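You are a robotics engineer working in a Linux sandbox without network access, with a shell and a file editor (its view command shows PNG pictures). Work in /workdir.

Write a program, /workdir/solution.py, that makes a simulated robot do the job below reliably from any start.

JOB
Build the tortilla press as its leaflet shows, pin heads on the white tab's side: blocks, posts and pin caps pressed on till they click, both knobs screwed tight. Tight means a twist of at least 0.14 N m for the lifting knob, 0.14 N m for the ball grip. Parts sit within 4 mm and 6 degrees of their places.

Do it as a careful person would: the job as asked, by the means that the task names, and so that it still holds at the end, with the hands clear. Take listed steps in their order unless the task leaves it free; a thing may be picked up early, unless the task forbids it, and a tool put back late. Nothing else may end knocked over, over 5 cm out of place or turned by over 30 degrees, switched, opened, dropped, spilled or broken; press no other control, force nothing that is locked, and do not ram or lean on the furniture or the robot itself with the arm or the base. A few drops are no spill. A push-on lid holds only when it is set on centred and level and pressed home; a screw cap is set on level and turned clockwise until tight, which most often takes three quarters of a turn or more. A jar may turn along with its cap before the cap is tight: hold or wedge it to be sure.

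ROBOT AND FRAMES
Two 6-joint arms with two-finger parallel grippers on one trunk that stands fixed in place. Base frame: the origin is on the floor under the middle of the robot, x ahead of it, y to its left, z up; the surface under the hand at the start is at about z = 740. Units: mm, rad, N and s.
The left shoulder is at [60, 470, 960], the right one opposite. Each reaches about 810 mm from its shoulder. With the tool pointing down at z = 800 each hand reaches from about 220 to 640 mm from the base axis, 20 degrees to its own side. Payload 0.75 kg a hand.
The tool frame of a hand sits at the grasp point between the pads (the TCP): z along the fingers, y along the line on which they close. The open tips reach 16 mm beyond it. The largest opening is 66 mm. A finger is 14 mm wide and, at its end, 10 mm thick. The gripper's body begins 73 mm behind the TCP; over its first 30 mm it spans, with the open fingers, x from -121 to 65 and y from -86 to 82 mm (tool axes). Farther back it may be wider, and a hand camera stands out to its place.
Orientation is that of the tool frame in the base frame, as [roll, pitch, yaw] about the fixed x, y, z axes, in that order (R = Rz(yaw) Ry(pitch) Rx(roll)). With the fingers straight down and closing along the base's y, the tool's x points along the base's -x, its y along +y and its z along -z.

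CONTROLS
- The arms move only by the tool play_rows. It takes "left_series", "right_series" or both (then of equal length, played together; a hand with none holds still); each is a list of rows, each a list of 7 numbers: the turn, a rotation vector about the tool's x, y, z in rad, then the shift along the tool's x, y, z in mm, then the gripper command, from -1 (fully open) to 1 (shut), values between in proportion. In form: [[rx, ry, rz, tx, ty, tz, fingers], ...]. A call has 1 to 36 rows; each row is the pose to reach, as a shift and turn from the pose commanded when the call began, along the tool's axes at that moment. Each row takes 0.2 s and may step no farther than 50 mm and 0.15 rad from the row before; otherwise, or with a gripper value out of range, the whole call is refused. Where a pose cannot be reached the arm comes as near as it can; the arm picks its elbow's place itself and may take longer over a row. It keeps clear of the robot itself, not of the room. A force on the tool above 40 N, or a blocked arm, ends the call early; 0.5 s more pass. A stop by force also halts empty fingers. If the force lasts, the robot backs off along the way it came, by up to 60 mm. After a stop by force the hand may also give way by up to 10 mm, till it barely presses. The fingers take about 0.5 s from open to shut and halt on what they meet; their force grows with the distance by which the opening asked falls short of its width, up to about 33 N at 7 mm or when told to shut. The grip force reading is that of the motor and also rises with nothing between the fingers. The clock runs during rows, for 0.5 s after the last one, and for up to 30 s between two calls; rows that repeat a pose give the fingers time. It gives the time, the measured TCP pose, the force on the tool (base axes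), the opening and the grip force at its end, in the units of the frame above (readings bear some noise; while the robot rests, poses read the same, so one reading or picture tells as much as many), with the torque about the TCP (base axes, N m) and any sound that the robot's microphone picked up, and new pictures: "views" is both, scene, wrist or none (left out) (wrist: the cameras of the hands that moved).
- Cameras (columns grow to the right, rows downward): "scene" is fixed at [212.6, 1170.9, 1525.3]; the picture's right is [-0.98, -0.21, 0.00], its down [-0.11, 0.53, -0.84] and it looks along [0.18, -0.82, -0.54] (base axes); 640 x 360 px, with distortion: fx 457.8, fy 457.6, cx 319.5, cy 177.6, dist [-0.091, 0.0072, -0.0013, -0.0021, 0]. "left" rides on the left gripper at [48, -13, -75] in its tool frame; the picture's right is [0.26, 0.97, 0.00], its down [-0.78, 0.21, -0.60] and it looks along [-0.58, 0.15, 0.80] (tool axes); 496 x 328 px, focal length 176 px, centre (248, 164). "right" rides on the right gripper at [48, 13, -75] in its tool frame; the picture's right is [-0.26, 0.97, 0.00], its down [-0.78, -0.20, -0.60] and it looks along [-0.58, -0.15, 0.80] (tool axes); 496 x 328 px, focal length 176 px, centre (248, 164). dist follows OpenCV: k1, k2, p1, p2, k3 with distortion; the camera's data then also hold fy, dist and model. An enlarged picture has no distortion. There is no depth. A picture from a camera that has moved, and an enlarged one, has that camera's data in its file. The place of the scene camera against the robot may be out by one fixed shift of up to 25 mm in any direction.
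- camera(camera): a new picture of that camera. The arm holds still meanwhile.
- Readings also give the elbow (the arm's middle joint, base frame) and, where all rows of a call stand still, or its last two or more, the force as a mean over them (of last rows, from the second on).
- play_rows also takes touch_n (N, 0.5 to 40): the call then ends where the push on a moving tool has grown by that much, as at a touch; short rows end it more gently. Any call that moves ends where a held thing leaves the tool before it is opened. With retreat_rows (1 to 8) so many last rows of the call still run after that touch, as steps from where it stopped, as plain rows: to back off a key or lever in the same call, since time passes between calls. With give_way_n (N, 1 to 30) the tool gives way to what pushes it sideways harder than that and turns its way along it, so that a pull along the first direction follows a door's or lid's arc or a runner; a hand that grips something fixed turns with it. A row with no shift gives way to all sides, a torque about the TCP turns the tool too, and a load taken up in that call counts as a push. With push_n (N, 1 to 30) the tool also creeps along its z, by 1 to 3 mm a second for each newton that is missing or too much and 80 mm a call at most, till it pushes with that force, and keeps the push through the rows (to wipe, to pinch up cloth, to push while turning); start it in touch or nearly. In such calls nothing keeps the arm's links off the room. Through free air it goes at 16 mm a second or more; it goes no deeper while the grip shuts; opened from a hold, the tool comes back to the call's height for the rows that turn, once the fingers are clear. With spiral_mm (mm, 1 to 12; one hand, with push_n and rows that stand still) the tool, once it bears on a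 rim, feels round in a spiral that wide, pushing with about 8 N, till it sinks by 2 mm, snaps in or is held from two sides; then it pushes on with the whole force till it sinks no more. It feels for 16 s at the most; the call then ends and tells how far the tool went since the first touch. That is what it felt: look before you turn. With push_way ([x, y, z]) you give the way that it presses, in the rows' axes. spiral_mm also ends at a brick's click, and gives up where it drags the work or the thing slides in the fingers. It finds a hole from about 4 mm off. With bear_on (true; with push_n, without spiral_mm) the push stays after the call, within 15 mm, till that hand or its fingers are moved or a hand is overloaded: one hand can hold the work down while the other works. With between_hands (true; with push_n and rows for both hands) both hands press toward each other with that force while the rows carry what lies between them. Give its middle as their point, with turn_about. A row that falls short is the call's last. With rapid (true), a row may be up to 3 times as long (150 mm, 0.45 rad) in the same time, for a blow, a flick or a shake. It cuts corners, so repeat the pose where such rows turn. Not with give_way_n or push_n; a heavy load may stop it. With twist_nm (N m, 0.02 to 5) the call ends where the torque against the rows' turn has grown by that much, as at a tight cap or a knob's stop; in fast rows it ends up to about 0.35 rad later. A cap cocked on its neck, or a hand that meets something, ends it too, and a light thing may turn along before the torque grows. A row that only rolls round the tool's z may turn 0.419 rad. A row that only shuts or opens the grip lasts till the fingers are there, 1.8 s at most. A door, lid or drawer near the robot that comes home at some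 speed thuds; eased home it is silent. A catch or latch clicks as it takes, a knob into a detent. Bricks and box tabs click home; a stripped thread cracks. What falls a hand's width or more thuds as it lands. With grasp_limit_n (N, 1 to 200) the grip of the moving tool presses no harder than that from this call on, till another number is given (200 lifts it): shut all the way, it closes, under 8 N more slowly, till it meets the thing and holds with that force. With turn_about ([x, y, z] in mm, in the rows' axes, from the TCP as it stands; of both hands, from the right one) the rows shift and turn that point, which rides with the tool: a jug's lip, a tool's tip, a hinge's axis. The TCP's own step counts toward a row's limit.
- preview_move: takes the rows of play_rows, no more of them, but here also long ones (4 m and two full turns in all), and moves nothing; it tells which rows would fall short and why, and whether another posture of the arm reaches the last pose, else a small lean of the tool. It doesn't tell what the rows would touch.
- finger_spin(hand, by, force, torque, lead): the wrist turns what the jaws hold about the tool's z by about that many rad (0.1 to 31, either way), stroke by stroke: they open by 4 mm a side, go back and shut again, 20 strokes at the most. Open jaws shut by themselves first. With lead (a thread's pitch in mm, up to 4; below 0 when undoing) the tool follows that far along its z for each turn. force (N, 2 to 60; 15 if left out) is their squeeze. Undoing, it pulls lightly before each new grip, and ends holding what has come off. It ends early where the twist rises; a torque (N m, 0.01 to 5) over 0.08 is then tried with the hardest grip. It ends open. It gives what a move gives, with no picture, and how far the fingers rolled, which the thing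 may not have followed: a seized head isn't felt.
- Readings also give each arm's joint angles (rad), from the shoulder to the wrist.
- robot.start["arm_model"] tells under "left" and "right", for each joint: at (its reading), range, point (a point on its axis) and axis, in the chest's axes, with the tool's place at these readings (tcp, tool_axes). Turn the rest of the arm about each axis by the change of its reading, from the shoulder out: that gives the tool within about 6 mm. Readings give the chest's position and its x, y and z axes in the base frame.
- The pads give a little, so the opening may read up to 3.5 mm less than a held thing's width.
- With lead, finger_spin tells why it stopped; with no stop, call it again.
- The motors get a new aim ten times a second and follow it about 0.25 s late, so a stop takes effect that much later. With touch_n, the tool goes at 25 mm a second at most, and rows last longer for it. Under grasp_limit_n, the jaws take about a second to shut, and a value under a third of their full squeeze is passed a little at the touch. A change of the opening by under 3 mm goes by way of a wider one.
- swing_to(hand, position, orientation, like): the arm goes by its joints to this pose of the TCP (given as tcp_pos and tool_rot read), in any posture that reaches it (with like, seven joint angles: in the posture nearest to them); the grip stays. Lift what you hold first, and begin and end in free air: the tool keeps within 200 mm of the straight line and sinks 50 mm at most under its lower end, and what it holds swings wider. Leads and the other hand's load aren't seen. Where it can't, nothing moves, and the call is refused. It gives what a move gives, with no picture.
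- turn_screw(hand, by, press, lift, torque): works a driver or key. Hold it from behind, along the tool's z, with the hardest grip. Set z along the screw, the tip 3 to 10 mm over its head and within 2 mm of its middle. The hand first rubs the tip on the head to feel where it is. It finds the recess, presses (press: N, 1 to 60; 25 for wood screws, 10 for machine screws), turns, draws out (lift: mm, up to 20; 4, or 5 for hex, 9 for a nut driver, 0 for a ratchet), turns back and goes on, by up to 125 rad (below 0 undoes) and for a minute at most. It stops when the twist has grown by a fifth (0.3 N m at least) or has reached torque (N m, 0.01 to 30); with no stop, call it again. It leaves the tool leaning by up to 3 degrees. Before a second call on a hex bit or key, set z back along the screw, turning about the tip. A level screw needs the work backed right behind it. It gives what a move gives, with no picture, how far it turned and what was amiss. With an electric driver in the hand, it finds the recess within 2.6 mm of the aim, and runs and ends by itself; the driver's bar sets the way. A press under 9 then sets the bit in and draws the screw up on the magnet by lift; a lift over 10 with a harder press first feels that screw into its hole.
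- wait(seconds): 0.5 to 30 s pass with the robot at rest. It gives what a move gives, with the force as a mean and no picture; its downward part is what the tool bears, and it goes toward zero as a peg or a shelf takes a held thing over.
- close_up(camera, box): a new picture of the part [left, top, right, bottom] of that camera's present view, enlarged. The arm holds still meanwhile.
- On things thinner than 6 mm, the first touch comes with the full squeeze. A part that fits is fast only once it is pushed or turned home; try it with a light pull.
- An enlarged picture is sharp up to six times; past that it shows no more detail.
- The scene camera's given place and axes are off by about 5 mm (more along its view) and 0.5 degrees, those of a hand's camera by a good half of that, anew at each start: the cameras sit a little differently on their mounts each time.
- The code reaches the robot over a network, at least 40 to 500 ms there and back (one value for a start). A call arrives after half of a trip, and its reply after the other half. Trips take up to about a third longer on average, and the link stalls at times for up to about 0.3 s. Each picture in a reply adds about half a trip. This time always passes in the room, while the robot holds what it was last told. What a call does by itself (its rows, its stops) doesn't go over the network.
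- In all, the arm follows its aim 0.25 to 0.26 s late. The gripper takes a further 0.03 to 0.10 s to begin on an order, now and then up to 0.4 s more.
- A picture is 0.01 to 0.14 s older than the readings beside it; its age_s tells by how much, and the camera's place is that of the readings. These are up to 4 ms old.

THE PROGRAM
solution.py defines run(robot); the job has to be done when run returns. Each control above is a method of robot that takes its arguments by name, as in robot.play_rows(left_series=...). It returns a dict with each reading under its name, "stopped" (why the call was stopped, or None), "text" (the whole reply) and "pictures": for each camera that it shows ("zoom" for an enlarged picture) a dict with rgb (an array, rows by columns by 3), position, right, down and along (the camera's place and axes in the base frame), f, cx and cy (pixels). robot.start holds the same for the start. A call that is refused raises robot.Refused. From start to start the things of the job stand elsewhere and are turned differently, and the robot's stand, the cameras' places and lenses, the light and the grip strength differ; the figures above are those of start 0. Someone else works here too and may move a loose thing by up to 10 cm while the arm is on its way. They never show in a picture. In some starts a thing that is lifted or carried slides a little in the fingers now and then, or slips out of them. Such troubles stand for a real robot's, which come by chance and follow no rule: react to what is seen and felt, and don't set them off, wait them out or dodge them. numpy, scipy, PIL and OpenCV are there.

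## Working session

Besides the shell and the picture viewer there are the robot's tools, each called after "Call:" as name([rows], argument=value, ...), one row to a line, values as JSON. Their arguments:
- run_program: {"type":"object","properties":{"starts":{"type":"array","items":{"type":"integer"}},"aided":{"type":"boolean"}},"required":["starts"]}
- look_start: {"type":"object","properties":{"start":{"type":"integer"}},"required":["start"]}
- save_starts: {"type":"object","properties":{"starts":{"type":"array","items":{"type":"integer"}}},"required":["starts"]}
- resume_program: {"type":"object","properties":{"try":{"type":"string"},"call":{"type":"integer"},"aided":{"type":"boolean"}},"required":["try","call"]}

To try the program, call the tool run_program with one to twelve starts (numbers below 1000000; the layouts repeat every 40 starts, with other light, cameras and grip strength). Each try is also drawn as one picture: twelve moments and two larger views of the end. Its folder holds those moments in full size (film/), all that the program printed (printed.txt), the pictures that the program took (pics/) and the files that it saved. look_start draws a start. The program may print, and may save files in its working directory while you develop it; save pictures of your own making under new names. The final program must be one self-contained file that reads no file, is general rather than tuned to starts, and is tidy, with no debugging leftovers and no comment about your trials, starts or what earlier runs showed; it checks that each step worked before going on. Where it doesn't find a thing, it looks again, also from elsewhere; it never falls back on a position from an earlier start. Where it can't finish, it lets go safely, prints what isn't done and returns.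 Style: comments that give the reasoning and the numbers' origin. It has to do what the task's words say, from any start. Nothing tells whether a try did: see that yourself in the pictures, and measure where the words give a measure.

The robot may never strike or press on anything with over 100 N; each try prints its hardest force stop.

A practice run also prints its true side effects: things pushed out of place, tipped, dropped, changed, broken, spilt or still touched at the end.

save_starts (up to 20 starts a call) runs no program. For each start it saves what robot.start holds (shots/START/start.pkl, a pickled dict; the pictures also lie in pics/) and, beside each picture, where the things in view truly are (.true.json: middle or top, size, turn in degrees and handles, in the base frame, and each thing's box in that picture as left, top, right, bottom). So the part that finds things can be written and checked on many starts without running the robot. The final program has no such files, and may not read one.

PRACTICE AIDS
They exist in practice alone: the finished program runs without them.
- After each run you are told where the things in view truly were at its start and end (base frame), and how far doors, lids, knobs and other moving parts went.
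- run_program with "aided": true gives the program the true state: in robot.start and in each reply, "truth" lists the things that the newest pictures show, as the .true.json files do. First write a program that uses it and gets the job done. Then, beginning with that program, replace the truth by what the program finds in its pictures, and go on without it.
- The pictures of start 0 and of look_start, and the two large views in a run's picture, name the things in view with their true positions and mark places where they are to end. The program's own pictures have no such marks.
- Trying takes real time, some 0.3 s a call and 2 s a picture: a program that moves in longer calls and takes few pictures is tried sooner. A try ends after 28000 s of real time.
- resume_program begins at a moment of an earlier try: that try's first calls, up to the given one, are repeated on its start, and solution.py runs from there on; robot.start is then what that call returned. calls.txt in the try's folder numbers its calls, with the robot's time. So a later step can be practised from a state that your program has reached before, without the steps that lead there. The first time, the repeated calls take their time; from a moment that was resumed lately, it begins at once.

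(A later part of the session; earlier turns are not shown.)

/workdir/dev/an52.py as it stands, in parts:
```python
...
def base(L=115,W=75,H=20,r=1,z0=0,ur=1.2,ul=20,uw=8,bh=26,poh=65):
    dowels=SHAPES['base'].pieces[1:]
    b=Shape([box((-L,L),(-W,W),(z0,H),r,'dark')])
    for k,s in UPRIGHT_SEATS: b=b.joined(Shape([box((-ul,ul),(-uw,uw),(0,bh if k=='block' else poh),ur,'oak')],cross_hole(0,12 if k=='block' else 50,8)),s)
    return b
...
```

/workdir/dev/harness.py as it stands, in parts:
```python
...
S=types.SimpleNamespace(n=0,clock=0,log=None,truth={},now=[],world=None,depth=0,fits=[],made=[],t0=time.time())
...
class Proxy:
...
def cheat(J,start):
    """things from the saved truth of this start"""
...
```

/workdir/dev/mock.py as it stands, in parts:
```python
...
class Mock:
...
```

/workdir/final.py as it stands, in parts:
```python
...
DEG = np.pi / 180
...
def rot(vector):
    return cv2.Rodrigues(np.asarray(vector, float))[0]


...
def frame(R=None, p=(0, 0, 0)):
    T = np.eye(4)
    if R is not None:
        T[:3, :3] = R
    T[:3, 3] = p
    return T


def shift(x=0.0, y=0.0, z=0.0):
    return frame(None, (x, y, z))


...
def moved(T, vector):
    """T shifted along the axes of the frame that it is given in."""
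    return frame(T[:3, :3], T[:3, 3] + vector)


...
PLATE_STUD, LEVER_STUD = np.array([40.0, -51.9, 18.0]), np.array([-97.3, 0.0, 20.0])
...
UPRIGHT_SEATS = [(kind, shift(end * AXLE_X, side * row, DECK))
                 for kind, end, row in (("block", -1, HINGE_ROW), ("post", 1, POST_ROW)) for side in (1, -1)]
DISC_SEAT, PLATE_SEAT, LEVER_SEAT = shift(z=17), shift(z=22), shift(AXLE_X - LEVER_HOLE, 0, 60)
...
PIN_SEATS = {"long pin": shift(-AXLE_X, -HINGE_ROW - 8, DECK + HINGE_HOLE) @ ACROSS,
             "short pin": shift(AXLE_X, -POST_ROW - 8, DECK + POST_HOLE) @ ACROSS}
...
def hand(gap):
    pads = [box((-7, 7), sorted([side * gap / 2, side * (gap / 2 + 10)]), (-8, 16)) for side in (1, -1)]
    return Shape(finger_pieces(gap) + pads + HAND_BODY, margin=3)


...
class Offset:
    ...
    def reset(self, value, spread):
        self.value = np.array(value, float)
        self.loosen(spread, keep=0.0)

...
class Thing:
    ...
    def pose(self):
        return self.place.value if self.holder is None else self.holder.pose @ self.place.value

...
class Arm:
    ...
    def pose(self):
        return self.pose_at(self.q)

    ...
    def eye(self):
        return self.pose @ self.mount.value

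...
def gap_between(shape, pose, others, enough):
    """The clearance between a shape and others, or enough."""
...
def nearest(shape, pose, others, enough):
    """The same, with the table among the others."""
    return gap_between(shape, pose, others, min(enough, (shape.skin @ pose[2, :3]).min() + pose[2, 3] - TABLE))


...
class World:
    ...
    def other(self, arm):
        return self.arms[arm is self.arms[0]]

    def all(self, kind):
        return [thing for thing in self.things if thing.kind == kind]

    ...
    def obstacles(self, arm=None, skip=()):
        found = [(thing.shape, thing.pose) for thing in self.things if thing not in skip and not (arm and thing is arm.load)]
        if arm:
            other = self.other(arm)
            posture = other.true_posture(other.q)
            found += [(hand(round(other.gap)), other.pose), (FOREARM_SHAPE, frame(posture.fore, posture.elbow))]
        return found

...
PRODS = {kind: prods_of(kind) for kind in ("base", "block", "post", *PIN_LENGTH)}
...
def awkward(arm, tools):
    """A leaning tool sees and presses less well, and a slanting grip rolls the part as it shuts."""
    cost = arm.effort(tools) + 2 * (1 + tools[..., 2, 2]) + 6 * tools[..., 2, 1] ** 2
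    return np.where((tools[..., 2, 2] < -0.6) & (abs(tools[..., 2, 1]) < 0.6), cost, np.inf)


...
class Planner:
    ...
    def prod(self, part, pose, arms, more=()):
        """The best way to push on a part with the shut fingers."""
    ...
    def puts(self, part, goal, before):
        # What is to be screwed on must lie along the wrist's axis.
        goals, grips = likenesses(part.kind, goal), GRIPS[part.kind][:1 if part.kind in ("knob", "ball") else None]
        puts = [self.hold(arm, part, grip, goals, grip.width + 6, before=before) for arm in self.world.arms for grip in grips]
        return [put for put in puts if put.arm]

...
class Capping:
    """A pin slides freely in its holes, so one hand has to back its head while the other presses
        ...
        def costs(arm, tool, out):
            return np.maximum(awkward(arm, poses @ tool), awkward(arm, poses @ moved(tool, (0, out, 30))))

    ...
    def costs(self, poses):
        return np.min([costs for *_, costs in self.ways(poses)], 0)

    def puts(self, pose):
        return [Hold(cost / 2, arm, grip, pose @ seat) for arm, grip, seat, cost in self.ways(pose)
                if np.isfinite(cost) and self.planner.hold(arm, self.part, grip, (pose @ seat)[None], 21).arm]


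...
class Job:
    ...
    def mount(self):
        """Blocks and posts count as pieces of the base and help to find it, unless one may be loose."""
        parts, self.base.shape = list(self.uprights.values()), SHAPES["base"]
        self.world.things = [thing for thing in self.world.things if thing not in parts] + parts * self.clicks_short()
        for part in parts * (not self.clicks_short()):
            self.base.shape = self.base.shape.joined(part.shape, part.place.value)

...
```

```bash
cd /workdir; for r in 8 2 3 11 13 0 5; do echo "== $r"; grep -n 'pinch  Fitting' runs/034_start$r/trace.txt | cut -d: -f1 | while read l; do sed -n "$((l-4)),$((l+22))p" runs/034_start$r/trace.txt | grep 'both\|heard\|glide.*miss\|pinch\|stopped' | grep -v '!!' | sed 's/array//g; s/  */ /g; s/( */(/g; s/\[ /[/g' | cut -c1-220; echo; done; done
```

```text
== 8
 726 1095.5 glide right [355. -42.3 785.3]z[0.17 0.05 -0.98] left [3.3 0.2 0.6] F [-7.3 -10. 1.6] miss [0.3 0.2 4.8] turn [0.3 -0.3 0.2]
 727 1096.7 glide right [356. -42. 785.3]z[0.17 0.05 -0.98] left [3.5 -0.2 1. ] F [-6.7 -8.5 1.8] miss [0.8 0.6 3.9] turn [0.4 -0.2 0. ]
 729 1096.7 pinch Fitting left function 4
 730 1099.0 both [('right', ([-8.31, -8.92, 1.86]), ([353.1, -41.4, 785. ])), ('left', ([5.23, -0.48, 5.35]), ([468.7, -0.2, 792.4]))] miss [1. -0. 3.] turn [0.2 -0.2 -0. ]
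 731 1101.0 both [('right', ([-9.95, -11.15, 1.26]), ([353.6, -40.6, 784.7])), ('left', ([-3.56, 8.78, 0.62]), ([468.2, -0.6, 794.3]))] miss [1.6 0.3 2.3] turn [0.4 -0.2 -0. ]
 732 1102.9 both [('right', ([-9.58, -9.24, 1.32]), ([353.7, -40.4, 784.8])), ('left', ([6.63, 0.66, 2.49]), ([468.5, 0.1, 793.2]))] miss [1.8 0.2 2.1] turn [0.4 0.1 -0.1]
 733 1104.9 both [('right', ([-11.17, -7.96, 1.93]), ([353.7, -40.1, 785.5])), ('left', ([18.47, -6.84, 4.2 ]), ([468.6, 0.4, 792.8]))] miss [2.1 -0.5 2. ] turn [0.4 -0. -0. ]
 734 1106.8 both [('right', ([-15.3 , -12.17, 1.21]), ([354. , -39.1, 785.7])), ('left', ([12.1 , 2.22, 0.42]), ([468.2, 1. , 793.3]))] miss [2.9 -0.7 1.4] turn [0.3 0.2 -0.3]
 735 1108.5 > play_rows {} heard: pop | stops so far: 1 | stopped in row 6 (left hand): the arm was blocked (hand on something outside); the commanded pose is now the measured one

 858 1292.2 glide right [352.7 -42.3 784.7]z[0.2 0.06 -0.98] left [2.9 -1.4 0.6] F [-7.1 -9.7 1.6] miss [2.2 0.7 2.9] turn [0.4 0. 0. ]
 860 1292.2 pinch Fitting left function 4
 861 1294.5 both [('right', ([-8.76, -11.15, 1.89]), ([350.5, -40.2, 784.3])), ('left', ([-7.15, 10.16, 2.59]), ([469.5, 1. , 788.9]))] miss [3.2 0.4 2.5] turn [0.3 0.1 -0.3]
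 862 1296.4 > play_rows {} heard: snap | stops so far: 1
 862 1296.4 both [('right', ([-7.09, -8.24, -0.71]), ([354.2, -41.1, 783.8])), ('left', ([6.88, -2.34, 0.19]), ([465.1, -1.9, 787.7]))] miss [1.1 0.8 -0.8] turn [0.1 0.4 -0. ]
 863 1298.4 both [('right', ([-1.29, -1.1 , 1.71]), ([354. , -40.5, 783.6])), ('left', ([-2.53, 3.16, 0.08]), ([465.4, -1.6, 789.2]))] miss [1.7 1.1 -0.7] turn [0.2 0.5 -0.3]

 912 1375.8 glide right [306.1 132.7 823.4]z[0.28 0.35 -0.89] left [-1. -0.3 -0.3] F [-5.1 -15.1 1.3] miss [0. -0.3 0.5] turn [0. 0.1 -0.2]
 914 1375.8 pinch Fitting left function 5
 915 1378.1 > play_rows {} heard: snap | stops so far: 1
 915 1378.1 both [('right', ([-3.46, -5.7 , 0.29]), ([309.1, 133. , 824.5])), ('left', ([-3.44, 3.26, 1.25]), ([399.1, 167.8, 826. ]))] miss [-0.4 -1.3 -1.6] turn [-0.2 -0.1 0.2]
 916 1380.0 both [('right', ([1.49, 4.12, 1.26]), ([309.1, 132.9, 823.3])), ('left', ([-0.64, 0.88, 0.66]), ([399.6, 167.6, 825.4]))] miss [-0.7 -0.1 -1.5] turn [-0.1 -0.3 0.1]

== 2
 677 1390.7 glide left [513.3 84. 823.2]z[-0.06 -0.43 -0.9 ] left [-0.4 -0.3 0.3] F [15.8 -9.5 -3.4] miss [0.1 0.8 2. ] turn [0.1 -0.1 -0.1]
 679 1390.7 pinch Fitting right function 4
 680 1395.0 > play_rows {} heard: pop
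 680 1395.0 both [('left', ([12.05, -5.09, -3.82]), ([511.6, 83.7, 823.5])), ('right', ([-0.96, -1.3 , -1.22]), ([451.3, 2.6, 824.5]))] miss [-1.1 -0.1 -0.1] turn [-0.2 -0.4 0.1]
 681 1397.4 > play_rows {} heard: snap, snap, pop
 681 1397.4 both [('left', ([-0.88, 3.5 , -3.04]), ([510.9, 82.6, 825.7])), ('right', ([4.5 , 3.83, -0.91]), ([451.6, 2.2, 823.3]))] miss [-0.3 -2.2 -1.4] turn [-0.3 -0.2 0.3]
 682 1399.8 both [('left', ([13.23, -7.11, 0.15]), ([510.9, 82.8, 823.7])), ('right', ([-1.08, -1.42, 0.23]), ([451.7, 2.1, 823.6]))] miss [-0.8 -0.4 -1.3] turn [-0.5 -0.5 -0.1]

 774 1602.8 glide left [382.9 209.8 783.9]z[-0.12 -0.14 -0.98] left [0.4 0.1 0.1] F [8.4 -4.9 -5. ] miss [-0.3 0.1 1.2] turn [0. 0.3 -0.3]
 776 1602.8 pinch Fitting right function 5
 777 1607.0 > play_rows {} heard: snap
 777 1607.0 both [('left', ([4.97, -0.52, -7.22]), ([381.3, 210.2, 783.5])), ('right', ([-6.91, -16.39, 1.6 ]), ([305.7, 119.1, 790.1]))] miss [-1.6 0.3 1. ] turn [-0.1 -0.2 0.2]
 778 1609.6 both [('left', ([3.11, -1.54, 2.8 ]), ([381.1, 210.3, 783. ])), ('right', ([3.85, 10.78, -1.72]), ([306.1, 121.5, 791.4]))] miss [-1.8 0.8 0.9] turn [-0.3 -0.5 0.1]

== 3
 788 1298.4 glide left [519.1 129.1 822. ]z[-0.09 -0.15 -0.98] left [-3.2 -5.5 -0.8] F [7.9 -2.9 -3.6] miss [-0.5 -0.8 7.9] turn [-0.1 -0.6 -0.1]
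 789 1299.9 glide left [518.6 128.2 822. ]z[-0.09 -0.15 -0.98] left [-0.5 -1.6 0.1] F [5.8 -2.4 -2.7] miss [-0.8 0.1 2.1] turn [-0.1 -0.4 -0.2]
 791 1299.9 pinch Fitting right function 4
 792 1302.7 > play_rows {} heard: pop, snap
 792 1302.7 both [('left', ([1.88, 1.54, -3.64]), ([518.9, 129.8, 822.8])), ('right', ([-3.17, -3.95, -0.36]), ([471.4, 42.3, 824.2]))] miss [-1. -0.7 1.9] turn [-0.2 -0.6 -0.2]
 793 1304.8 > play_rows {} heard: pop
 793 1304.8 both [('left', ([8.82, -1.74, -3.69]), ([519. , 129.2, 824.6])), ('right', ([8.71, 6.47, -0.32]), ([471.7, 42.2, 822.8]))] miss [-0.6 -2.4 1.5] turn [-0. -0.6 -0.2]
 794 1307.0 both [('left', ([-2.96, 6.88, -4.15]), ([518.7, 127.6, 826.6])), ('right', ([-2.99, -2.91, -3.06]), ([471.5, 40.3, 822.5]))] miss [-0.1 -4.5 -0.1] turn [-0.1 -0.6 -0.2]
 795 1309.1 both [('left', ([8.81, 1.71, -2.08]), ([519. , 127.2, 827.2])), ('right', ([2.16, -0.36, -2.78]), ([472.5, 40.6, 823.5]))] miss [0.4 -5. -0.3] turn [-0.1 -0.7 -0.4]
 796 1311.2 both [('left', ([1.75, 10.25, -3.9 ]), ([518.4, 128. , 827.2])), ('right', ([0.42, -2.52, -2.76]), ([472.8, 41.3, 823.9]))] miss [-0.5 -5.1 0.1] turn [-0.2 -0.7 -0.3]

 918 1519.5 glide left [367.2 233.3 785.7]z[-0.09 -0.15 -0.98] left [-0.6 -0.3 0.8] F [0.3 0.3 1.7] miss [-0.1 0.8 2. ] turn [-0.3 -0.4 -0.1]
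 920 1519.5 pinch Fitting right function 5
 921 1522.3 both [('left', ([3.1 , 0.34, 2.71]), ([367.1, 233.4, 784.3])), ('right', ([-2.77, -5.61, 1.05]), ([307.4, 132.9, 788.2]))] miss [-0.4 1.3 1.4] turn [0.1 -0.4 0. ]
 922 1524.5 > play_rows {} heard: snap
 922 1524.5 both [('left', ([1.79, 2.81, 0.24]), ([367. , 233.6, 784.1])), ('right', ([-4.09, -7.57, 0.71]), ([306.5, 134.7, 788.4]))] miss [-0.6 1.4 1.4] turn [-0.2 -0.3 -0. ]
 923 1526.5 both [('left', ([-0.47, 2.02, 2.27]), ([367.3, 233.7, 783.9])), ('right', ([1.08, 3. , -1.51]), ([304.7, 135.3, 786.9]))] miss [-0.4 1.5 1.6] turn [-0.3 -0.3 0. ]

== 11
 634 1088.6 glide left [485.5 48.8 823.6]z[-0.03 -0.33 -0.94] left [-0.1 -0.2 -0.1] F [14.5 -12.2 -4. ] miss [-0.1 -0.1 1.6] turn [-0.2 -0. -0. ]
 636 1088.6 pinch Fitting right function 4
 637 1091.7 both [('left', ([15.79, -10.48, -3.28]), ([484.6, 48.8, 823.3])), ('right', ([-1.63, -0.07, -0.87]), ([405.4, -6.9, 824.2]))] miss [-0.8 0.3 0.7] turn [-0.2 -0.2 -0. ]
 638 1093.8 > play_rows {} heard: snap
 638 1093.8 both [('left', ([9.17, -3.85, -4.81]), ([484. , 48.6, 824.3])), ('right', ([-2.23, 0.33, 0.03]), ([404.3, -4.9, 824.8]))] miss [-0.8 -0.7 0.1] turn [-0. 0. 0.1]
 639 1096.0 > play_rows {} heard: pop
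 639 1096.0 both [('left', ([-3.89, 3.95, 0.9 ]), ([483.4, 49.5, 823.1])), ('right', ([-1.11, -1.94, -1.71]), ([403.7, -4.9, 824.7]))] miss [-2. 0.1 0.1] turn [-0.4 -0.3 0.2]

 719 1239.8 glide left [390.4 202.2 788.1]z[-0.16 -0.11 -0.98] left [-0.1 -0.5 -0.4] F [7.8 -5.1 -5.2] miss [-0.2 -0.4 0.9] turn [0.1 -0.1 -0.3]
 721 1239.8 pinch Fitting right function 5
 722 1242.8 > play_rows {} heard: snap
 722 1242.8 both [('left', ([2.21, 0.84, -6.86]), ([388.9, 202.6, 789.1])), ('right', ([-0.75, 2.06, 0.68]), ([294.2, 134.2, 786.5]))] miss [-0.9 -1.1 -0.6] turn [-0.2 -0.1 -0.1]
 723 1245.0 both [('left', ([-0.39, 1.04, 1.82]), ([388.7, 203.2, 788. ])), ('right', ([-0.96, -0.6 , -0.86]), ([294.1, 134.6, 787. ]))] miss [-1.6 0. -0.4] turn [-0.2 0. -0.1]

== 13
 959 1382.0 glide left [478.5 52.1 821.9]z[-0.03 -0.32 -0.95] left [0.5 0.5 -0.1] F [12.4 -10.8 -4. ] miss [0.6 0.4 0.8] turn [-0.1 0.1 0.2]
 961 1382.0 pinch Fitting right function 4
 962 1384.5 > play_rows {} heard: snap
 962 1384.5 both [('left', ([4.51, -1.09, -4.7 ]), ([476.4, 52.3, 822.3])), ('right', ([-2.93, -1.68, -0.04]), ([395.6, 0.1, 825.5]))] miss [-0.7 -0.3 -0.3] turn [-0.1 0.1 0.1]
 963 1386.6 both [('left', ([-2.63, 2.3 , -0.23]), ([476.6, 52.2, 821.5])), ('right', ([-0.6 , -0.83, -0.49]), ([395.1, -0.2, 825.4]))] miss [-0.6 0.5 -0.3] turn [-0.3 0. -0.1]

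1028 1496.5 glide left [392.6 211.7 784.6]z[-0.16 -0.1 -0.98] left [-3.2 -3.2 -0.4] F [7.2 -5.1 -3.8] miss [-0.4 0.1 4.9] turn [0.2 -0.4 -0.2]
1030 1496.5 pinch Fitting right function 5
1031 1499.3 > play_rows {} heard: snap
1031 1499.3 both [('left', ([6.09, -1.87, -4.81]), ([390.8, 212.5, 784.3])), ('right', ([-1.11, -0.15, -0.6 ]), ([290.8, 149.9, 789.1]))] miss [-1.1 0.9 -0.7] turn [-0.1 0.1 0.1]
1032 1501.3 both [('left', ([-0.54, 0.58, 0.17]), ([390.8, 212.7, 784.5])), ('right', ([2.63, 7.64, -0.75]), ([291.7, 147.8, 786.4]))] miss [-1.3 0.6 -0.7] turn [-0.3 0.1 0.2]

== 0
 685 1210.4 glide left [495.3 81.9 825.8]z[-0.08 -0.44 -0.9 ] left [-0. -0.2 -0.3] F [9.9 -5.6 -3.1] miss [-0. -0.3 1.7] turn [0.2 -0.1 0.1]
 687 1210.4 pinch Fitting right function 4
 688 1213.7 > play_rows {} heard: snap
 688 1213.7 both [('left', ([13.14, -6.85, -2.92]), ([492.4, 78.9, 827. ])), ('right', ([0.55, 0.42, -1.2 ]), ([430.6, 4.5, 824.9]))] miss [0.3 -1.2 -2.7] turn [-0.3 -0. -0. ]
 689 1215.9 both [('left', ([-5.33, 4.37, 0.33]), ([492.6, 79.2, 827.5])), ('right', ([2.44, 2.87, 0.43]), ([430.8, 4.5, 824.4]))] miss [0.5 -1.7 -2.4] turn [-0.4 -0.2 -0.1]

 766 1361.8 glide left [368.8 210.3 783.6]z[-0.13 -0.14 -0.98] left [1.1 0.3 0.2] F [5.8 -3.7 -4.4] miss [-0.5 1.2 0.5] turn [-0.1 -0.3 -0.1]
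 768 1361.8 pinch Fitting right function 5
 769 1365.0 both [('left', ([8.13, -3.59, -4.58]), ([367.3, 209.4, 783.8])), ('right', ([-1.36, -3.46, -0.48]), ([286.6, 125.1, 785.8]))] miss [-0.6 0.7 0.1] turn [-0.4 -0.3 -0.2]
 770 1367.2 > play_rows {} heard: snap
 770 1367.2 both [('left', ([7.41, -0.91, -4.9 ]), ([367.1, 210.1, 783.9])), ('right', ([-0.05, 7.55, -1.57]), ([286.6, 126.8, 786.9]))] miss [-1.2 0.7 0.5] turn [-0.3 -0.3 -0.3]
 771 1369.5 both [('left', ([-1.11, 0.97, 0.27]), ([366.9, 210.1, 784. ])), ('right', ([1.91, 7.51, -0.83]), ([286.1, 127.3, 786.2]))] miss [-1.3 0.6 0.4] turn [-0.3 -0.3 -0.2]

== 5
 629 1015.9 glide left [520.3 83.8 824.1]z[-0.06 -0.43 -0.9 ] left [-0.4 0.1 0.1] F [15.4 -7.8 -3.6] miss [0.3 0.3 1.7] turn [0. 0.3 -0. ]
 631 1015.9 pinch Fitting right function 4
 632 1018.7 both [('left', ([14.13, -6.93, -3.48]), ([517.5, 80.8, 824.8])), ('right', ([-4.9 , -4.66, -0.41]), ([457.4, 2.3, 823.8]))] miss [0.1 -0.8 -2.8] turn [-0.5 0.1 -0. ]
 633 1020.8 > play_rows {} heard: snap
 633 1020.8 both [('left', ([9.89, -2.67, -3.1 ]), ([517.2, 80.9, 825.3])), ('right', ([-3.42, -2.29, -0.39]), ([458.1, 2.9, 824.4]))] miss [0. -1.4 -2.9] turn [-0.6 -0.3 0. ]
 634 1022.9 both [('left', ([0.71, -0.72, -0.72]), ([517. , 81.1, 825. ])), ('right', ([1.6 , 1.21, -0.12]), ([458.3, 2.4, 823.4]))] miss [-0.2 -1.2 -3. ] turn [-0.8 -0.7 0.1]

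 691 1133.5 glide left [389.2 207.2 783.2]z[-0.13 -0.16 -0.98] left [-0.1 0. 0.4] F [8.9 -4.9 -4.6] miss [0. 0.4 1.5] turn [-0.1 0.2 0.2]
 693 1133.5 pinch Fitting right function 5
 694 1136.2 both [('left', ([8.09, -2.62, -4.51]), ([388.4, 206.8, 783.2])), ('right', ([0.42, 4.39, -2.28]), ([311.4, 117.6, 783.5]))] miss [-0.2 -0. 0.7] turn [0.1 -0.3 0.1]
 695 1138.3 > play_rows {} heard: snap
 695 1138.3 both [('left', ([9.56, -2.92, -7.12]), ([387.9, 206.5, 783. ])), ('right', ([-1.63, -3.57, -2.48]), ([311.9, 117.3, 784. ]))] miss [-0.4 0.2 0.1] turn [0. -0. -0.1]
 696 1140.4 both [('left', ([-3.08, 3.01, 2.37]), ([386.8, 207.2, 781.8])), ('right', ([-1.67, -2.95, -0.23]), ([312.4, 117. , 782.9]))] miss [-1.7 1.4 -0.1] turn [-0.1 -0.5 0.4]
```

```bash
cd /workdir; cat dev/mock.py; cat src/d_belief.py; cat src/i_find.py
```

```text
"""A kinematic stand-in for the robot, with perfect sight: finds slips of the pen and planning failures."""
import sys; sys.path.insert(0,'/workdir/dev')
from harness import *
from prog import *
from scipy.spatial.transform import Rotation
class Refused(Exception): pass
class Mock:
    Refused=Refused
    def __init__(s,n): s.start=pickle.load(open(f'/workdir/shots/{n}/start.pkl','rb')); s.r={k:v for k,v in s.start.items() if k!='pictures'}; s.cmd={}; s.done=set(); s.turned=0; s.width=0
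    def play_rows(s,**k):
        r=dict(s.r,text='',stopped=None)
        for a in S.world.arms:
            rows=k.get(a.side+'_series')
            if not rows: continue
            assert len(rows)<=36; R=np.array([[0]*6+[0]]+rows)
            T=[nudged(a.command,np.r_[x[3:6],x[:3]]) for x in R]
            for A,B in zip(T,T[1:]):
                d=own_difference(A,B); assert np.linalg.norm(d[:3])<=50 and (np.linalg.norm(d[3:])<=.15 or np.abs(d[:5]).max()<1e-4 and abs(d[5])<.419),d
            c=a.angles(T[-1]); q=c-a.sag(c); q=c-a.sag(q)-(2*a.ways-1)*Posture(a,q).friction()
            if 'slide' in [x.name for x in traceback.extract_stack()] and sum('series' in x for x in k)==2: q=a.last_path[-1]
            t=Posture(a,q).tool
            for x in T:
                c=a.angles(x)
                if c[2]<.25 or abs(c[5])>3.1 or abs(c[3])>2.05 or c[4]>2.2: log('OUT OF REACH',a.side,x[:3,3],c); break
            r[a.side+'_tcp_pos']=t[:3,3]; r[a.side+'_tool_rot']=Rotation.from_matrix(t[:3,:3]).as_euler('xyz')
            names=[x.name for x in traceback.extract_stack()]
            r[a.side+'_finger_gap']=a.opening if a.opening else (S.width-.5 if a.held or 'grasp' in names or 'screw' in names or 'centre' in names else 0)
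            r[a.side+'_torque']=[0,0,0]; r[a.side+'_wrist_force']=[0,0,0]
            if 'screw' in names:
                if S.screwing.turned>6.28*THREADS[S.screwing.kind]: r[a.side+'_torque']=[0,0,.3]
            f=a.fitting
            if f and f.part not in s.done and a.held is f.part and (f.part.kind in('block','post') and f.short()<2 or sum('series' in x for x in k)==2): s.done.add(f.part); r['text']='heard: snap'
        r['clock']=s.r['clock']+.2*len(next(v for x,v in k.items() if 'series' in x))+.6; s.r=r; return r
    def close_up(s,camera,box): return dict(pictures=dict(zoom=s.start['pictures'][camera]),text='')
if __name__=='__main__':
    World.see=lambda *a,**k:True; World.find_fingers=lambda *a:True
    def survey(J): cheat(J,n); a=J.world.arms[1]; a.tint=table_tint(a.shoot().rgb); J.finder.find_corner(a); print('corner',J.world.corner,'base',J.base.pose[:2,3]); J.surveyed=True
    Job.survey=survey; trace_all()
    g=Hands.come_down
    def come_down(self,*a): S.width=a[-1]; return g(self,*a)
    Hands.come_down=come_down
    cm=Arm.commands
    def commands(self,path,*a): self.last_path=path; return cm(self,path,*a)
    Arm.commands=commands
    h=Hands.screw
    def screw(self,part): S.screwing=part; return h(self,part)
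    Hands.screw=screw
    os.makedirs('/tmp/mock',exist_ok=True)
    for n in map(int,sys.argv[1:]):
        S.truth={}; S.world=None; S.n=0; S.log=open(f'/tmp/mock/{n}.txt','w',buffering=1); t=time.time()
        try: run(Proxy(Mock(n))); print(n,S.n,round(S.clock),'cpu',round(time.time()-t),flush=True)
        except Exception: print(n); traceback.print_exc(limit=-5)
# ----------------------------------------------------------------------------------------------
# What is known: a Kalman filter over the arms' errors and the poses of all things
# ----------------------------------------------------------------------------------------------
class Belief:
    """The unknowns come in sixes. Each six belongs to an Offset, which holds its best value."""
    SIZE = 6 * 32

    def __init__(self):
        self.cover, self.offsets = np.zeros((self.SIZE, self.SIZE)), []

    def spread(self, rates):
        return rates @ self.cover @ rates.T

    def settle(self, rates, before, change, after):
        """Something that depends on the unknowns by these rates was known with the covariance
        before. A measurement changed it, and left the covariance after."""
        gain = self.cover @ rates.T @ np.linalg.inv(before)
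        for offset, step in zip(self.offsets, (gain @ change).reshape(-1, 6)):
            offset.nudge(step)
        cover = self.cover - gain @ (before - after) @ gain.T
        self.cover = (cover + cover.T) / 2

    def observe(self, rates, miss, errors):
        before = self.spread(rates) + np.diag(np.square(errors))
        self.settle(rates, before, np.asarray(miss, float), 0 * before)


class Offset:
    """Six unknowns: a pose, or a value for each joint."""

    def __init__(self, belief, value, spread):
        self.belief, self.slot = belief, slice(6 * len(belief.offsets), 6 * len(belief.offsets) + 6)
        belief.offsets.append(self)
        self.rates = np.eye(belief.SIZE)[self.slot]
        self.reset(value, spread)

    def nudge(self, step):
        self.value = nudged(self.value, step) if self.value.ndim == 2 else self.value + step

    def loosen(self, spread, keep=1.0):
        self.belief.cover[self.slot] *= keep
        self.belief.cover[:, self.slot] *= keep
        self.belief.cover[self.slot, self.slot] += spread

    def reset(self, value, spread):
        self.value = np.array(value, float)
        self.loosen(spread, keep=0.0)

    def follow(self, value, rates):
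        """From now on it stands for something that depends on the unknowns by these rates."""
        change = np.eye(self.belief.SIZE)
        change[self.slot] = rates
        self.value, self.belief.cover = value, change @ self.belief.cover @ change.T

    def upon(self, pose, rates):
        return pose @ self.value, carry(self.value) @ rates + self.rates


def relative(outer, inner):
    """One (pose, rates) pair as seen from another."""
    pose = inv(outer[0]) @ inner[0]
    return pose, inner[1] - carry(pose) @ outer[1]


ROOM = (np.eye(4), np.zeros((6, Belief.SIZE)))


class Thing:
    """A part. It rides on its holder: an arm, another part, or nothing."""

    def __init__(self, belief, kind, pose, spread):
        self.kind, self.holder, self.place = kind, None, Offset(belief, pose, spread)
        self.turned = 0.0   # how far it has been screwed on, at the most
        self.strayed = False   # whether it has had to be looked for anew

    def shape(self):
        return SHAPES[self.kind]

    @property
    def pose(self):
        return self.place.value if self.holder is None else self.holder.pose @ self.place.value

    @property
    def root(self):
        return self.holder.root if isinstance(self.holder, Thing) else self

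    @property
    def middle(self):
        return apply(self.pose, self.shape.middle)

    def known(self):
        return self.place.upon(*(ROOM if self.holder is None else self.holder.known()))

    def ride_on(self, holder):
        self.place.follow(*relative(ROOM if holder is None else holder.known(), self.known()))
        self.holder = holder

    @contextlib.contextmanager
    def supposed_at(self, place):
        believed, self.place.value = self.place.value, place
        try:
            yield
        finally:
            self.place.value = believed

    def loosen(self, shifts, degrees):
        """It may have moved by so much, about its middle and along the room's axes."""
        self.place.loosen(carried(spread_of(shifts, degrees), inv(shift(*self.middle)) @ self.pose))
# ----------------------------------------------------------------------------------------------
# Finding things anywhere on the table
# ----------------------------------------------------------------------------------------------
# The kit, from large to small: what is found hides its colours from the search for the next.
KIT = ["base", "plate", "disc", "rest", "lever", "post", "post", "block", "block", "ball", "knob"]
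# The rest has a groove for each pin and a hollow for each cap.
ON_REST = [("long pin", (-51, -33, 18)), ("short pin", (-17, -33, 18)), ("cap", (17, -7.5, 17)), ("cap", (51, -7.5, 17))]
# Where the cameras are aimed, from the table's corner. A picture shows a band of about 250 x 600 mm.
STATIONS = [(100, 140), (320, 140), (320, 360), (320, 630), (100, 630), (135, 360)]


class Ground:
    """The colours that a camera sees, drawn as a map of the table's plane with 1 mm to a cell.
    Beyond it lie the floor and the neighbouring kit."""
    SIZE = (532, 788)

    def __init__(self, arm, pictures):
        self.eye, self.corner = arm.eye[:3, 3], arm.corner.copy()
        cells = np.stack(np.mgrid[:self.SIZE[0], :self.SIZE[1]], -1) + self.corner
        seen = apply(inv(arm.eye), np.dstack([cells, np.full(self.SIZE, TABLE)]))
        self.open, self.looks = np.zeros(self.SIZE, bool), {look: np.zeros(self.SIZE, np.float32) for look in LOOKS}
        for picture in pictures:
            pixels = picture.project(seen)
            inside = picture.inside(pixels) & (seen[..., 2] > 0)
            self.open |= inside
            for look, image in self.looks.items():
                image[inside] = picture.sample(picture.looks(look), pixels)[inside]
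        # The fingers are grown by 4 mm, since their shape is only known well near the tips.
        coarse = apply(arm.mount.value, seen[::4, ::4].reshape(-1, 3))
        hidden = Shape(finger_pieces(arm.gap), margin=4).hides(coarse, arm.mount.value[:3, 3])
        self.open &= ~np.kron(hidden.reshape(seen[::4, ::4].shape[:2]), np.ones((4, 4), bool))

    def shadows(self, shape, pose):
        """The outline of each piece on the map (as column, row) and its colour, the lowest first."""
        found = []
        for piece in shape.pieces:
            corners = apply(pose, piece.corners)
            flat = self.eye + (corners - self.eye) * (self.eye[2] - TABLE) / (self.eye[2] - corners[:, 2:])
            outline = cv2.convexHull(np.float32(flat[:, :2] - self.corner))[:, 0, ::-1]
            found.append((corners[:, 2].max(), outline, piece.radius, piece.colour or "steel"))
        return [entry[1:] for entry in sorted(found, key=lambda entry: entry[0])]

    def evidence(self, look, things):
        """From -1 to 1: how far each cell speaks for a new piece of that look. A part may have
        fallen onto the press, so that only takes away its own colours."""
        taken = np.uint8(~self.open)
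        for thing in things:
            for outline, _, colour in self.shadows(thing.shape, thing.pose):
                if thing.root.kind != "base" or set(LOOKS[colour]) & set(LOOKS[look]) or look == "wood":
                    cv2.fillConvexPoly(taken, np.int32(outline), 1)
        return (2 * self.looks[look] - 1) * (cv2.dilate(taken, np.ones((7, 7))) == 0)

    def stands(self, cell, lay, shape, things):
        """Where a thing stands whose middle shows at a cell: on the press's plate or deck, or on the table."""
        middle, sight = apply(lay, shape.middle), np.r_[cell + self.corner, TABLE] - self.eye
        for level in (FEET + DECK + 20, FEET + DECK, 0):
            point = self.eye + sight * (middle[2] + level - self.eye[2]) / sight[2]
            under = np.array([[*point[:2], TABLE + level - 3]])
            if not level or shape.reach < 120 and any(thing.shape.distance(apply(inv(thing.pose), under)) < 0 for thing in things
                                                      if thing.kind in ("base", "plate")):
                return point - middle

    def proposals(self, shape, lays, period, things):
        """Places where a shape covers its own colours and has others round it, the best first, each
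        with the poses that suit it. The outline is tried in all turns round the thickest patches of
        its colour. The score is 1.5 at best; a part that is half hidden still gets 0.55."""
        cell = int(np.clip(shape.reach / 20, 1, 4))
        half, slack = int((1.6 * shape.reach + 8) / cell), int((0.4 * shape.reach + 10) / cell)
        main, maps = shape.pieces[0].colour or "steel", {}
        for look in {piece.colour or "steel" for piece in shape.pieces}:
            small = cv2.resize(self.evidence(look, things), None, fx=1 / cell, fy=1 / cell, interpolation=cv2.INTER_AREA)
            maps[look] = np.pad(small, half + slack)
        heat = cv2.GaussianBlur(np.maximum(maps[main], 0), (0, 0), 0.4 * shape.reach / cell)
        heat, found = np.ascontiguousarray(heat[half + slack:-half - slack, half + slack:-half - slack]), []
        for _ in range(6):
            row, column = np.unravel_index(np.argmax(heat), heat.shape)
            if heat[row, column] < 0.04:
                break
            cv2.circle(heat, (int(column), int(row)), int(1.5 * slack), 0, -1)
            seed, size = cell * np.array([row, column]), 2 * (half + slack) + 1
            for lay in lays:
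                place, tries = self.stands(seed, lay, shape, things), []
                upright = abs(lay[2, 2]) > 0.9
                for yaw in np.arange(0, period if upright else 2 * np.pi, min(10 / shape.reach, 0.3)):
                    pose = moved(turn(yaw * Z) @ lay, place)
                    score = sum(cv2.matchTemplate(maps[look][row:row + size, column:column + size], weights, cv2.TM_CCORR)
                                for look, weights in self.template(shape, pose, seed, cell, half, main).items())
                    best = np.unravel_index(np.argmax(score), score.shape)
                    scale = 1 - (apply(pose, shape.middle)[2] - TABLE) / (self.eye[2] - TABLE)
                    tries.append((score[best], moved(pose, np.r_[scale * cell * (np.array(best) - slack), 0])))
                found += [entry for entry in tries if entry[0] > 0.55]
        places = []
        for _, pose in sorted(found, key=lambda entry: -entry[0]):
            poses = next((poses for poses in places
                          if np.linalg.norm(apply(pose, shape.middle) - apply(poses[0], shape.middle)) < shape.reach / 2), None)
            if poses is None:
                places.append([pose])
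            elif all(np.linalg.norm(rotvec(inv(other) @ pose)) > (0.5 if period <= np.pi else 1.0) for other in poses):
                poses.append(pose)
        return places

    def template(self, shape, pose, seed, cell, half, main):
        """Weights by look: they add up to 1 inside the outline, and to -0.5 in a band round it."""
        labels, looks = np.zeros((2 * half + 1,) * 2, np.uint8), [None, main]
        for outline, radius, colour in self.shadows(shape, pose):
            looks += [colour] * (colour not in looks)
            outline = np.int32(16 * ((outline - seed[::-1]) / cell + half))
            cv2.fillConvexPoly(labels, outline, looks.index(colour), shift=4)
        band = (cv2.dilate(labels, np.ones((2 * (5 // cell) + 3,) * 2)) > 0) & (labels == 0)
        weights = {look: np.float32((labels == k) / np.count_nonzero(labels)) for k, look in enumerate(looks) if k}
        weights[main] -= np.float32(band / (2 * band.sum()))
        return weights


class Finder:
    def __init__(self, world):
        self.world = world
        self.missing = [Thing(world.belief, kind, np.eye(4), np.eye(6)) for kind in KIT]
        self.riders = [Thing(world.belief, kind, shift(*place) @ ACROSS, spread_of([0.7, 0.7, 1.5], [1.5, 1, 0.1]))
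                       for kind, place in ON_REST]
        for part in self.riders:
            part.holder = self.missing[KIT.index("rest")]
        self.base, self.hints = self.missing[0], {}
        # The arms that have seen their own fingers, and whether both have seen the base.
        self.ready, self.agreed = [], False

    def survey(self):
        """The base is large and its edges are straight, so it tells each camera how it is tilted.
        That comes first; then the table's edges can be measured, and the small parts placed."""
        world, (left, right) = self.world, self.world.arms
        for y in (130, 280, -20):
            if self.base in self.missing and world.overlook((390, y, TABLE), 330, [left]):
                self.get_ready(left)
                self.find_corner(left)
                self.scan(left, [self.base])
        if self.base in self.missing:
            raise Trouble("the base can't be found")
        if right not in self.ready:
            self.find_corner(left)
            self.scan(left, self.missing)
        if not self.agreed:
            near_end = np.r_[world.corner + (110, 170), TABLE]
            self.take_bearings(right, [near_end + share * (self.base.middle - near_end) for share in (0.5, 1, 0)])
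            if world.overlook(near_end, 330, [right]):
                world.see(right, self.base)
                self.scan(right, self.missing)
                self.find_corner(right, axes=[1])
            self.agreed = True
        self.search()

    def take_bearings(self, arm, targets):
        """A camera's first look at the base may be 40 mm off, where the grain and the wrong row of dowels
        give it a support of up to 0.7. So the search starts from all round, and only a full fit counts."""
        world, base = self.world, self.base
        for target in targets:
            if world.overlook(target, 330, [arm]):
                self.get_ready(arm)
                guesses = [(moved(base.pose, step), world.expect(arm, base)[2]) for step in (0 * X, *ring(25, 6)[1:])]
                _, fit = world.best_of(arm, base, base.shape, world.frame_up(arm, base), guesses)
                if fit.support > 0.76 and fit.details > 0.5 and world.see(arm, base, start=arm.eye @ fit.pose):
                    return
        raise Trouble(f"the {arm.side} camera doesn't find the base", lost=base)

    def get_ready(self, arm):
        if arm not in self.ready:
            arm.tint = table_tint(arm.shoot().rgb)
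            self.world.find_fingers(arm)
            self.ready.append(arm)

    def find_corner(self, arm, axes=(0, 1)):
        """The table's corner is where the quarter plane begins that holds most of the table's colour
        and least of others. The parts hide much of the table, so other colours count for less."""
        picture, cells = arm.shoot(), np.stack(np.mgrid[560:120:-3, 400:-420:-3], -1)
        seen = apply(inv(arm.eye), np.dstack([cells, np.full(cells.shape[:2], TABLE)]))
        pixels = picture.project(seen)
        votes = (picture.sample(picture.looks("table"), pixels) - 0.25) * picture.inside(pixels) * (seen[..., 2] > 0)
        votes *= picture.sample(picture.looks("black"), pixels) < 0.5
        best = np.argmax(votes.cumsum(0).cumsum(1))
        self.world.corner[list(axes)] = cells.reshape(-1, 2)[best, list(axes)]

    def lose(self, thing):
        """A thing is not where it was; it takes along what rides on it."""
        thing.ride_on(None)
        self.riders += [part for part in self.world.things if part.root is thing and part is not thing]
        self.world.things = [other for other in self.world.things if other.root is not thing]
        self.missing.append(thing)
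        self.hints[thing], thing.strayed = thing.middle, True

    def search(self, fallen=False):
        """Looks for all that is missing: where it was last or nearly seen, then all over the table,
        then from other sides, and at last for parts that lie askew."""
        world = self.world
        for count, (heading, step) in enumerate([(0, 0), (50, 45), (-50, -45)]):
            places = [(self.hints[thing][:2], 260, heading + more)
                      for thing in self.missing if thing in self.hints for more in (0, 90)]
            places += [(world.corner + station + (step / 2, step), 330, heading) for station in STATIONS]
            for place, distance, turned in places:
                arm = self.missing and world.overlook((*place, TABLE), distance, world.arms, turned)
                if arm:
                    self.scan(arm, self.missing, fallen or count > 0, count > 1)
        if self.missing:
            raise Trouble("can't find the " + ", ".join(thing.kind for thing in self.missing))

    def outfit(self, thing):
        """A thing's shape with all that rides on it."""
        shape = thing.shape
        for part in self.riders:
            if part.root is thing:
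                shape = shape.joined(part.shape, inv(thing.pose) @ part.pose)
        return shape

    def scan(self, arm, things, fallen=False, leaning=False):
        """Looks for some things from where the hand is."""
        pictures = [arm.enlarge(np.array([left * arm.lens.width, 0]), 0.5) for left in (0, 0.25, 0.5)] if things else []
        ground, failed = None, set()
        for thing in list(things):
            if thing.kind in failed:
                continue
            # Each find tells more of where the camera is, so the map is drawn anew.
            ground, shape = ground or Ground(arm, pictures), self.outfit(thing)
            period = 0.01 if thing.kind in ROUND else np.pi if thing.kind in UPRIGHTS else 2 * np.pi
            places = ground.proposals(shape, LAYS[thing.kind][:None if fallen else 1], period, self.world.things)
            if any(self.confirm(arm, thing, shape, poses[:6 if fallen else 3], leaning) for poses in places[:3]):
                ground = None
            else:
                failed.add(thing.kind)

    def confirm(self, arm, thing, shape, poses, leaning):
        """Takes a close look at one place, where a thing may lie in any of these poses. Colours
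        hardly tell one end from the other, so its dowels, stud or tab have to. A plain box needs
        more support, since the floor's boards and the leaflet's lines give it some."""
        # Plate and lever may lie askew on the base, so the base is told by its own edges.
        riders = [part for part in self.riders if part.root is thing]
        shape, hiding = (thing.shape, riders) if thing is self.base else (shape, [])
        world, guesses, middle = self.world, [], shift(*shape.middle)

        def put(pose, shifts):
            thing.place.reset(pose, 0 * np.eye(6))
            thing.loosen([shifts, shifts, 6 if leaning else 0.5], [10, 10, 6] if leaning else [0.3, 0.3, 5])

        for pose in poses:
            put(pose, 4)
            guesses.append((pose, world.expect(arm, thing)[2]))
        tipped = [k for k, pose in enumerate(poses) if not lies_well(thing.kind, pose)]
        k, fit = world.best_of(arm, thing, shape, arm.shoot(apply(poses[0], shape.corners), 14), guesses, hiding, tipped)
        plain, pose = thing.kind in UPRIGHTS, arm.eye @ fit.pose
        if fit.support < least_support(thing) or (apply(pose, shape.middle)[:2] < world.corner + 3).any():
            return False
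        self.hints[thing] = apply(pose, shape.pieces[0].middle)
        if fit.support < 0.68 if plain else fit.details < 0.35 and thing.kind not in ROUND:
            return False
        # It lies flat on what it lies on; what the picture says otherwise is an error of the arm.
        step = difference(poses[k] @ middle, pose @ middle)
        level = frame(rot(step[5] * Z) @ poses[k][:3, :3], apply(poses[k], shape.middle) + step[:3] * [1, 1, 0])
        put(level @ inv(middle), 15)
        world.things += [thing] + riders
        if not world.see(arm, thing, start=pose):
            del world.things[-1 - len(riders):]
            return False
        self.missing.remove(thing)
        self.riders = [part for part in self.riders if part not in riders]
        return True
```

```bash
cd /workdir; cat > /tmp/cap4.py <<'EOF'
import sys; sys.path.insert(0,'/workdir/dev')
from mock import *
import mock
n=int(sys.argv[1])
S.log=open('/tmp/cap4.txt','w')
J=Job(Proxy(Mock(n))); S.world=J.world; cheat(J,n); w=J.world; w.corner[:]=eval(sys.argv[2]); base=J.base
def put(kind,k,host,seat):
    t=w.all(kind)[k]; t.holder=host; t.place.reset(seat,0*np.eye(6)); return t
for k,(kind,seat) in enumerate(UPRIGHT_SEATS): J.uprights[k]=put(kind,k%2,base,seat)
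J.link.clicks=4; J.mount()
put('disc',0,base,DISC_SEAT); pl=put('plate',0,base,PLATE_SEAT); put('lever',0,base,LEVER_SEAT); put('knob',0,pl,shift(*PLATE_STUD))
for k in PIN_SEATS: put(k,0,base,PIN_SEATS[k])
base.place.value=frame(rot(92.4*DEG*Z),(365.1,28.7,742))
for kind in PIN_SEATS:
    pin=w.all(kind)[0]; t=Capping(J.planner,pin,w.all('cap')[0]); print(kind,t.costs(base.pose))
    for p in sorted(t.puts(base.pose),key=lambda p:p.cost):
        tool=p.pose@p.grip.pose; t0=time.time()
        try: q=J.planner.prod(pin,base.pose@PIN_SEATS[kind],[w.other(p.arm)],[(hand(21),tool)]); r=(round(q.cost,2),(q.pose@q.grip.pose)[:3,2],(q.pose@q.grip.pose)[:3,0], gap_between(hand(0),q.pose@q.grip.pose,[(hand(21),tool)],40))
        except Trouble: r=None
        print(p.arm.side,round(p.cost,2),tool[:3,3],tool[:3,2],tool[:3,0],r,round(time.time()-t0,2))
EOF
grep -m1 corner runs/034_start4/trace.txt; python3 /tmp/cap4.py 4 "$(grep -m1 corner runs/034_start4/trace.txt | sed 's/.*\[ *\([-0-9.]*\) *\([-0-9.]*\)\].*/(\1,\2)/')"; grep -n "^ 8[36][0-9].*\(travel\|close_in\)" runs/034_start4/trace.txt | cut -c1-150 | head -20
```

```text
  64   55.0 corner [ 263. -254.]
long pin 0.6244888558708604
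left 0.31 [314.93 -65.48 788.46] [ 0.41  0.02 -0.91] [-0.91 -0.04 -0.41] (np.float64(1.81), array([-0.36,  0.56, -0.74]), array([ 0.4 , -0.63, -0.67]), np.float64(10.761165174961697)) 0.14
left 0.34 [313.41 -65.55 788.18] [ 0.56  0.02 -0.83] [-0.83 -0.03 -0.56] (np.float64(1.13), array([-0., -0., -1.]), array([-0.84, -0.54,  0.  ]), np.float64(13.249560311224613)) 0.18
right 0.53 [313.41 -65.55 788.18] [ 0.56  0.02 -0.83] [-0.83 -0.03 -0.56] None 0.02
right 1.17 [315.09 -69.22 787.97] [ 0.4   0.25 -0.88] [-0.92  0.07 -0.39] (np.float64(1.91), array([ 0.02, -0.47, -0.88]), array([-0.04,  0.88, -0.47]), np.float64(12.195297092981605)) 0.03
right 1.25 [313.56 -69.21 787.7 ] [ 0.55  0.24 -0.8 ] [-0.83  0.11 -0.54] (np.float64(1.91), array([ 0.02, -0.47, -0.88]), array([-0.04,  0.88, -0.47]), np.float64(29.676194245552438)) 0.03
short pin 1.5368520934611178
right 0.77 [318.37 115.08 825.97] [ 0.4   0.25 -0.88] [-0.92  0.07 -0.39] (np.float64(1.73), array([-0.4 , -0.25, -0.88]), array([-0.75, -0.47,  0.47]), np.float64(19.261709182568097)) 0.14
right 0.8 [316.85 115.09 825.7 ] [ 0.55  0.24 -0.8 ] [-0.83  0.11 -0.54] (np.float64(1.23), array([-0.4 , -0.25, -0.88]), array([-0.75, -0.47,  0.47]), 40) 0.17
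left 0.9 [316.69 118.75 826.18] [ 0.56  0.02 -0.83] [-0.83 -0.03 -0.56] (np.float64(2.62), array([-0.03,  0.67, -0.74]), array([ 0.03, -0.74, -0.67]), np.float64(9.720184501757132)) 0.01
right 0.97 [315.74 115.2  825.11] [ 0.66  0.22 -0.72] [-0.75  0.14 -0.65] (np.float64(1.01), array([-0., -0., -1.]), array([-1.  , -0.04,  0.  ]), np.float64(20.797841403056964)) 0.2
right 1.08 [320.36 115.25 825.63] [ 0.2   0.26 -0.94] [ 0.98 -0.01  0.2 ] (np.float64(1.51), array([-0.56, -0.36, -0.74]), array([ 0.63,  0.4 , -0.67]), np.float64(21.27405975740345)) 0.15
left 1.11 [315.6  118.71 825.57] [ 0.67  0.03 -0.74] [-0.74 -0.03 -0.67] (np.float64(2.43), array([-0.03,  0.67, -0.74]), array([ 0.03, -0.74, -0.67]), np.float64(17.185353161241963)) 0.01
left 1.52 [315.74 115.2  825.11] [ 0.66  0.22 -0.72] [-0.75  0.14 -0.65] None 0.01
left 1.53 [316.54 122.42 825.7 ] [ 0.57 -0.19 -0.8 ] [-0.82 -0.18 -0.54] (np.float64(2.43), array([-0.03,  0.67, -0.74]), array([ 0.03, -0.74, -0.67]), np.float64(10.999718628727663)) 0.01
left 1.8 [315.45 122.22 825.11] [ 0.68 -0.16 -0.72] [-0.74 -0.2  -0.65] (np.float64(2.43), array([-0.03,  0.67, -0.74]), array([ 0.03, -0.74, -0.67]), np.float64(18.269422389225824)) 0.01
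right 2.78 [315.6  118.71 825.57] [ 0.67  0.03 -0.74] [-0.74 -0.03 -0.67] (np.float64(1.05), array([-0., -0., -1.]), array([-0.84, -0.54,  0.  ]), np.float64(13.052894356715981)) 0.2
1744: 833 1476.3  close_in right [297.4 -66.5 788.1]z[ 0.57  0.02 -0.82] None 1.3/1.2/0.5 [1.1 0.6 1.2] trim [-1. -6.  2.  0.  2. -0.] F [-2.6 -6.2  3
1755: 838 1480.6   travel  right [ 312.1 -143.6  787.8]z[ 0.57  0.   -0.82]
1802: 862 1522.1  travel  right [298.9 -66.2 812.9]z[ 0.55  0.03 -0.84]
1805: 866 1528.0  close_in right [298.6 -66.4 787.9]z[ 0.55  0.02 -0.84] None 0.8/0.3/0.3 [ 0.3 -0.7 -0.5] trim [-3. -6.  2. -0.  2. -1.] F [-2.9 -5.6
```

```bash
cd /workdir; cat >> /tmp/cap4.py <<'EOF'
print('----')
pin=w.all('long pin')[0]; t=Capping(J.planner,pin,w.all('cap')[0])
p=[p for p in sorted(t.puts(base.pose),key=lambda p:p.cost) if p.arm.side=='right'][0]; tool=p.pose@p.grip.pose
a=w.arms[0]
for prod in PRODS['long pin']:
    T=base.pose@PIN_SEATS['long pin']@prod.pose; c=awkward(a,T)
    if np.isfinite(c):
        print(round(c,2),round(awkward(a,moved(T,30*Z+12*X)),2),T[:3,2],T[:3,0],[round(gap_between(s(0),moved(T,l*Z),[(hand(21),tool)],30),1) for l in (0,25) for s in (hand,palm)],[round(nearest(s(0),moved(T,l*Z),w.obstacles(skip=[pin]),30),1) for l in (0,25) for s in (hand,palm)])
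EOF
python3 /tmp/cap4.py 4 "(263,-254)" | sed -n '/----/,$p'
```

```text
----Traceback (most recent call last):
  File "/tmp/cap4.py", line 28, in <module>
    print(round(c,2),round(awkward(a,moved(T,30*Z+12*X)),2),T[:3,2],T[:3,0],[round(gap_between(s(0),moved(T,l*Z),[(hand(21),tool)],30),1) for l in (0,25) for s in (hand,palm)],[round(nearest(s(0),moved(T,l*Z),w.obstacles(skip=[pin]),30),1) for l in (0,25) for s in (hand,palm)])
          ~~~~~^^^^^
TypeError: type numpy.ndarray doesn't define __round__ method
```

```bash
cd /workdir; sed -i 's/print(round(c,2),round(awkward(a,moved(T,30\*Z+12\*X)),2)/print(np.round(c,2),np.round(awkward(a,moved(T,30*Z+12*X)),2)/' /tmp/cap4.py; python3 /tmp/cap4.py 4 "(263,-254)" | sed -n '/----/,$p' | sed 's/np.float64//g'
```

```text
----
0.25 0.39 [ 0.02 -0.47 -0.88] [ 0.04 -0.88  0.47] [(13.0), (13.0), (-2.0), (-2.0)] [(5.1), (6.5), (9.3), (9.3)]
0.24 0.29 [ 0.42 -0.22 -0.88] [ 0.78 -0.41  0.47] [(-25.7), (-25.7), (-25.7), (-25.7)] [(-7.9), (-3.3), (9.5), (9.2)]
0.25 0.39 [ 0.02 -0.47 -0.88] [-0.04  0.88 -0.47] [(13.0), (13.0), (-1.5), (-1.5)] [(5.0), (9.6), (12.0), (19.5)]
0.51 0.51 [ 0.03 -0.67 -0.74] [-0.03  0.74 -0.67] [(26.9), (26.9), (16.4), (16.4)] [(-5.5), (-5.5), (12.0), (13.7)]
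2.42 inf [ 0.13 -0.2  -0.97] [-0.52  0.82 -0.24] [(8.1), (8.1), (-0.6), (-0.6)] [(5.0), (5.4), (11.4), (15.8)]
0.23 0.23 [ 0.25 -0.4  -0.88] [-0.47  0.75 -0.47] [(7.3), (7.3), (-2.1), (-2.1)] [(-7.4), (-7.4), (10.3), (13.1)]
```

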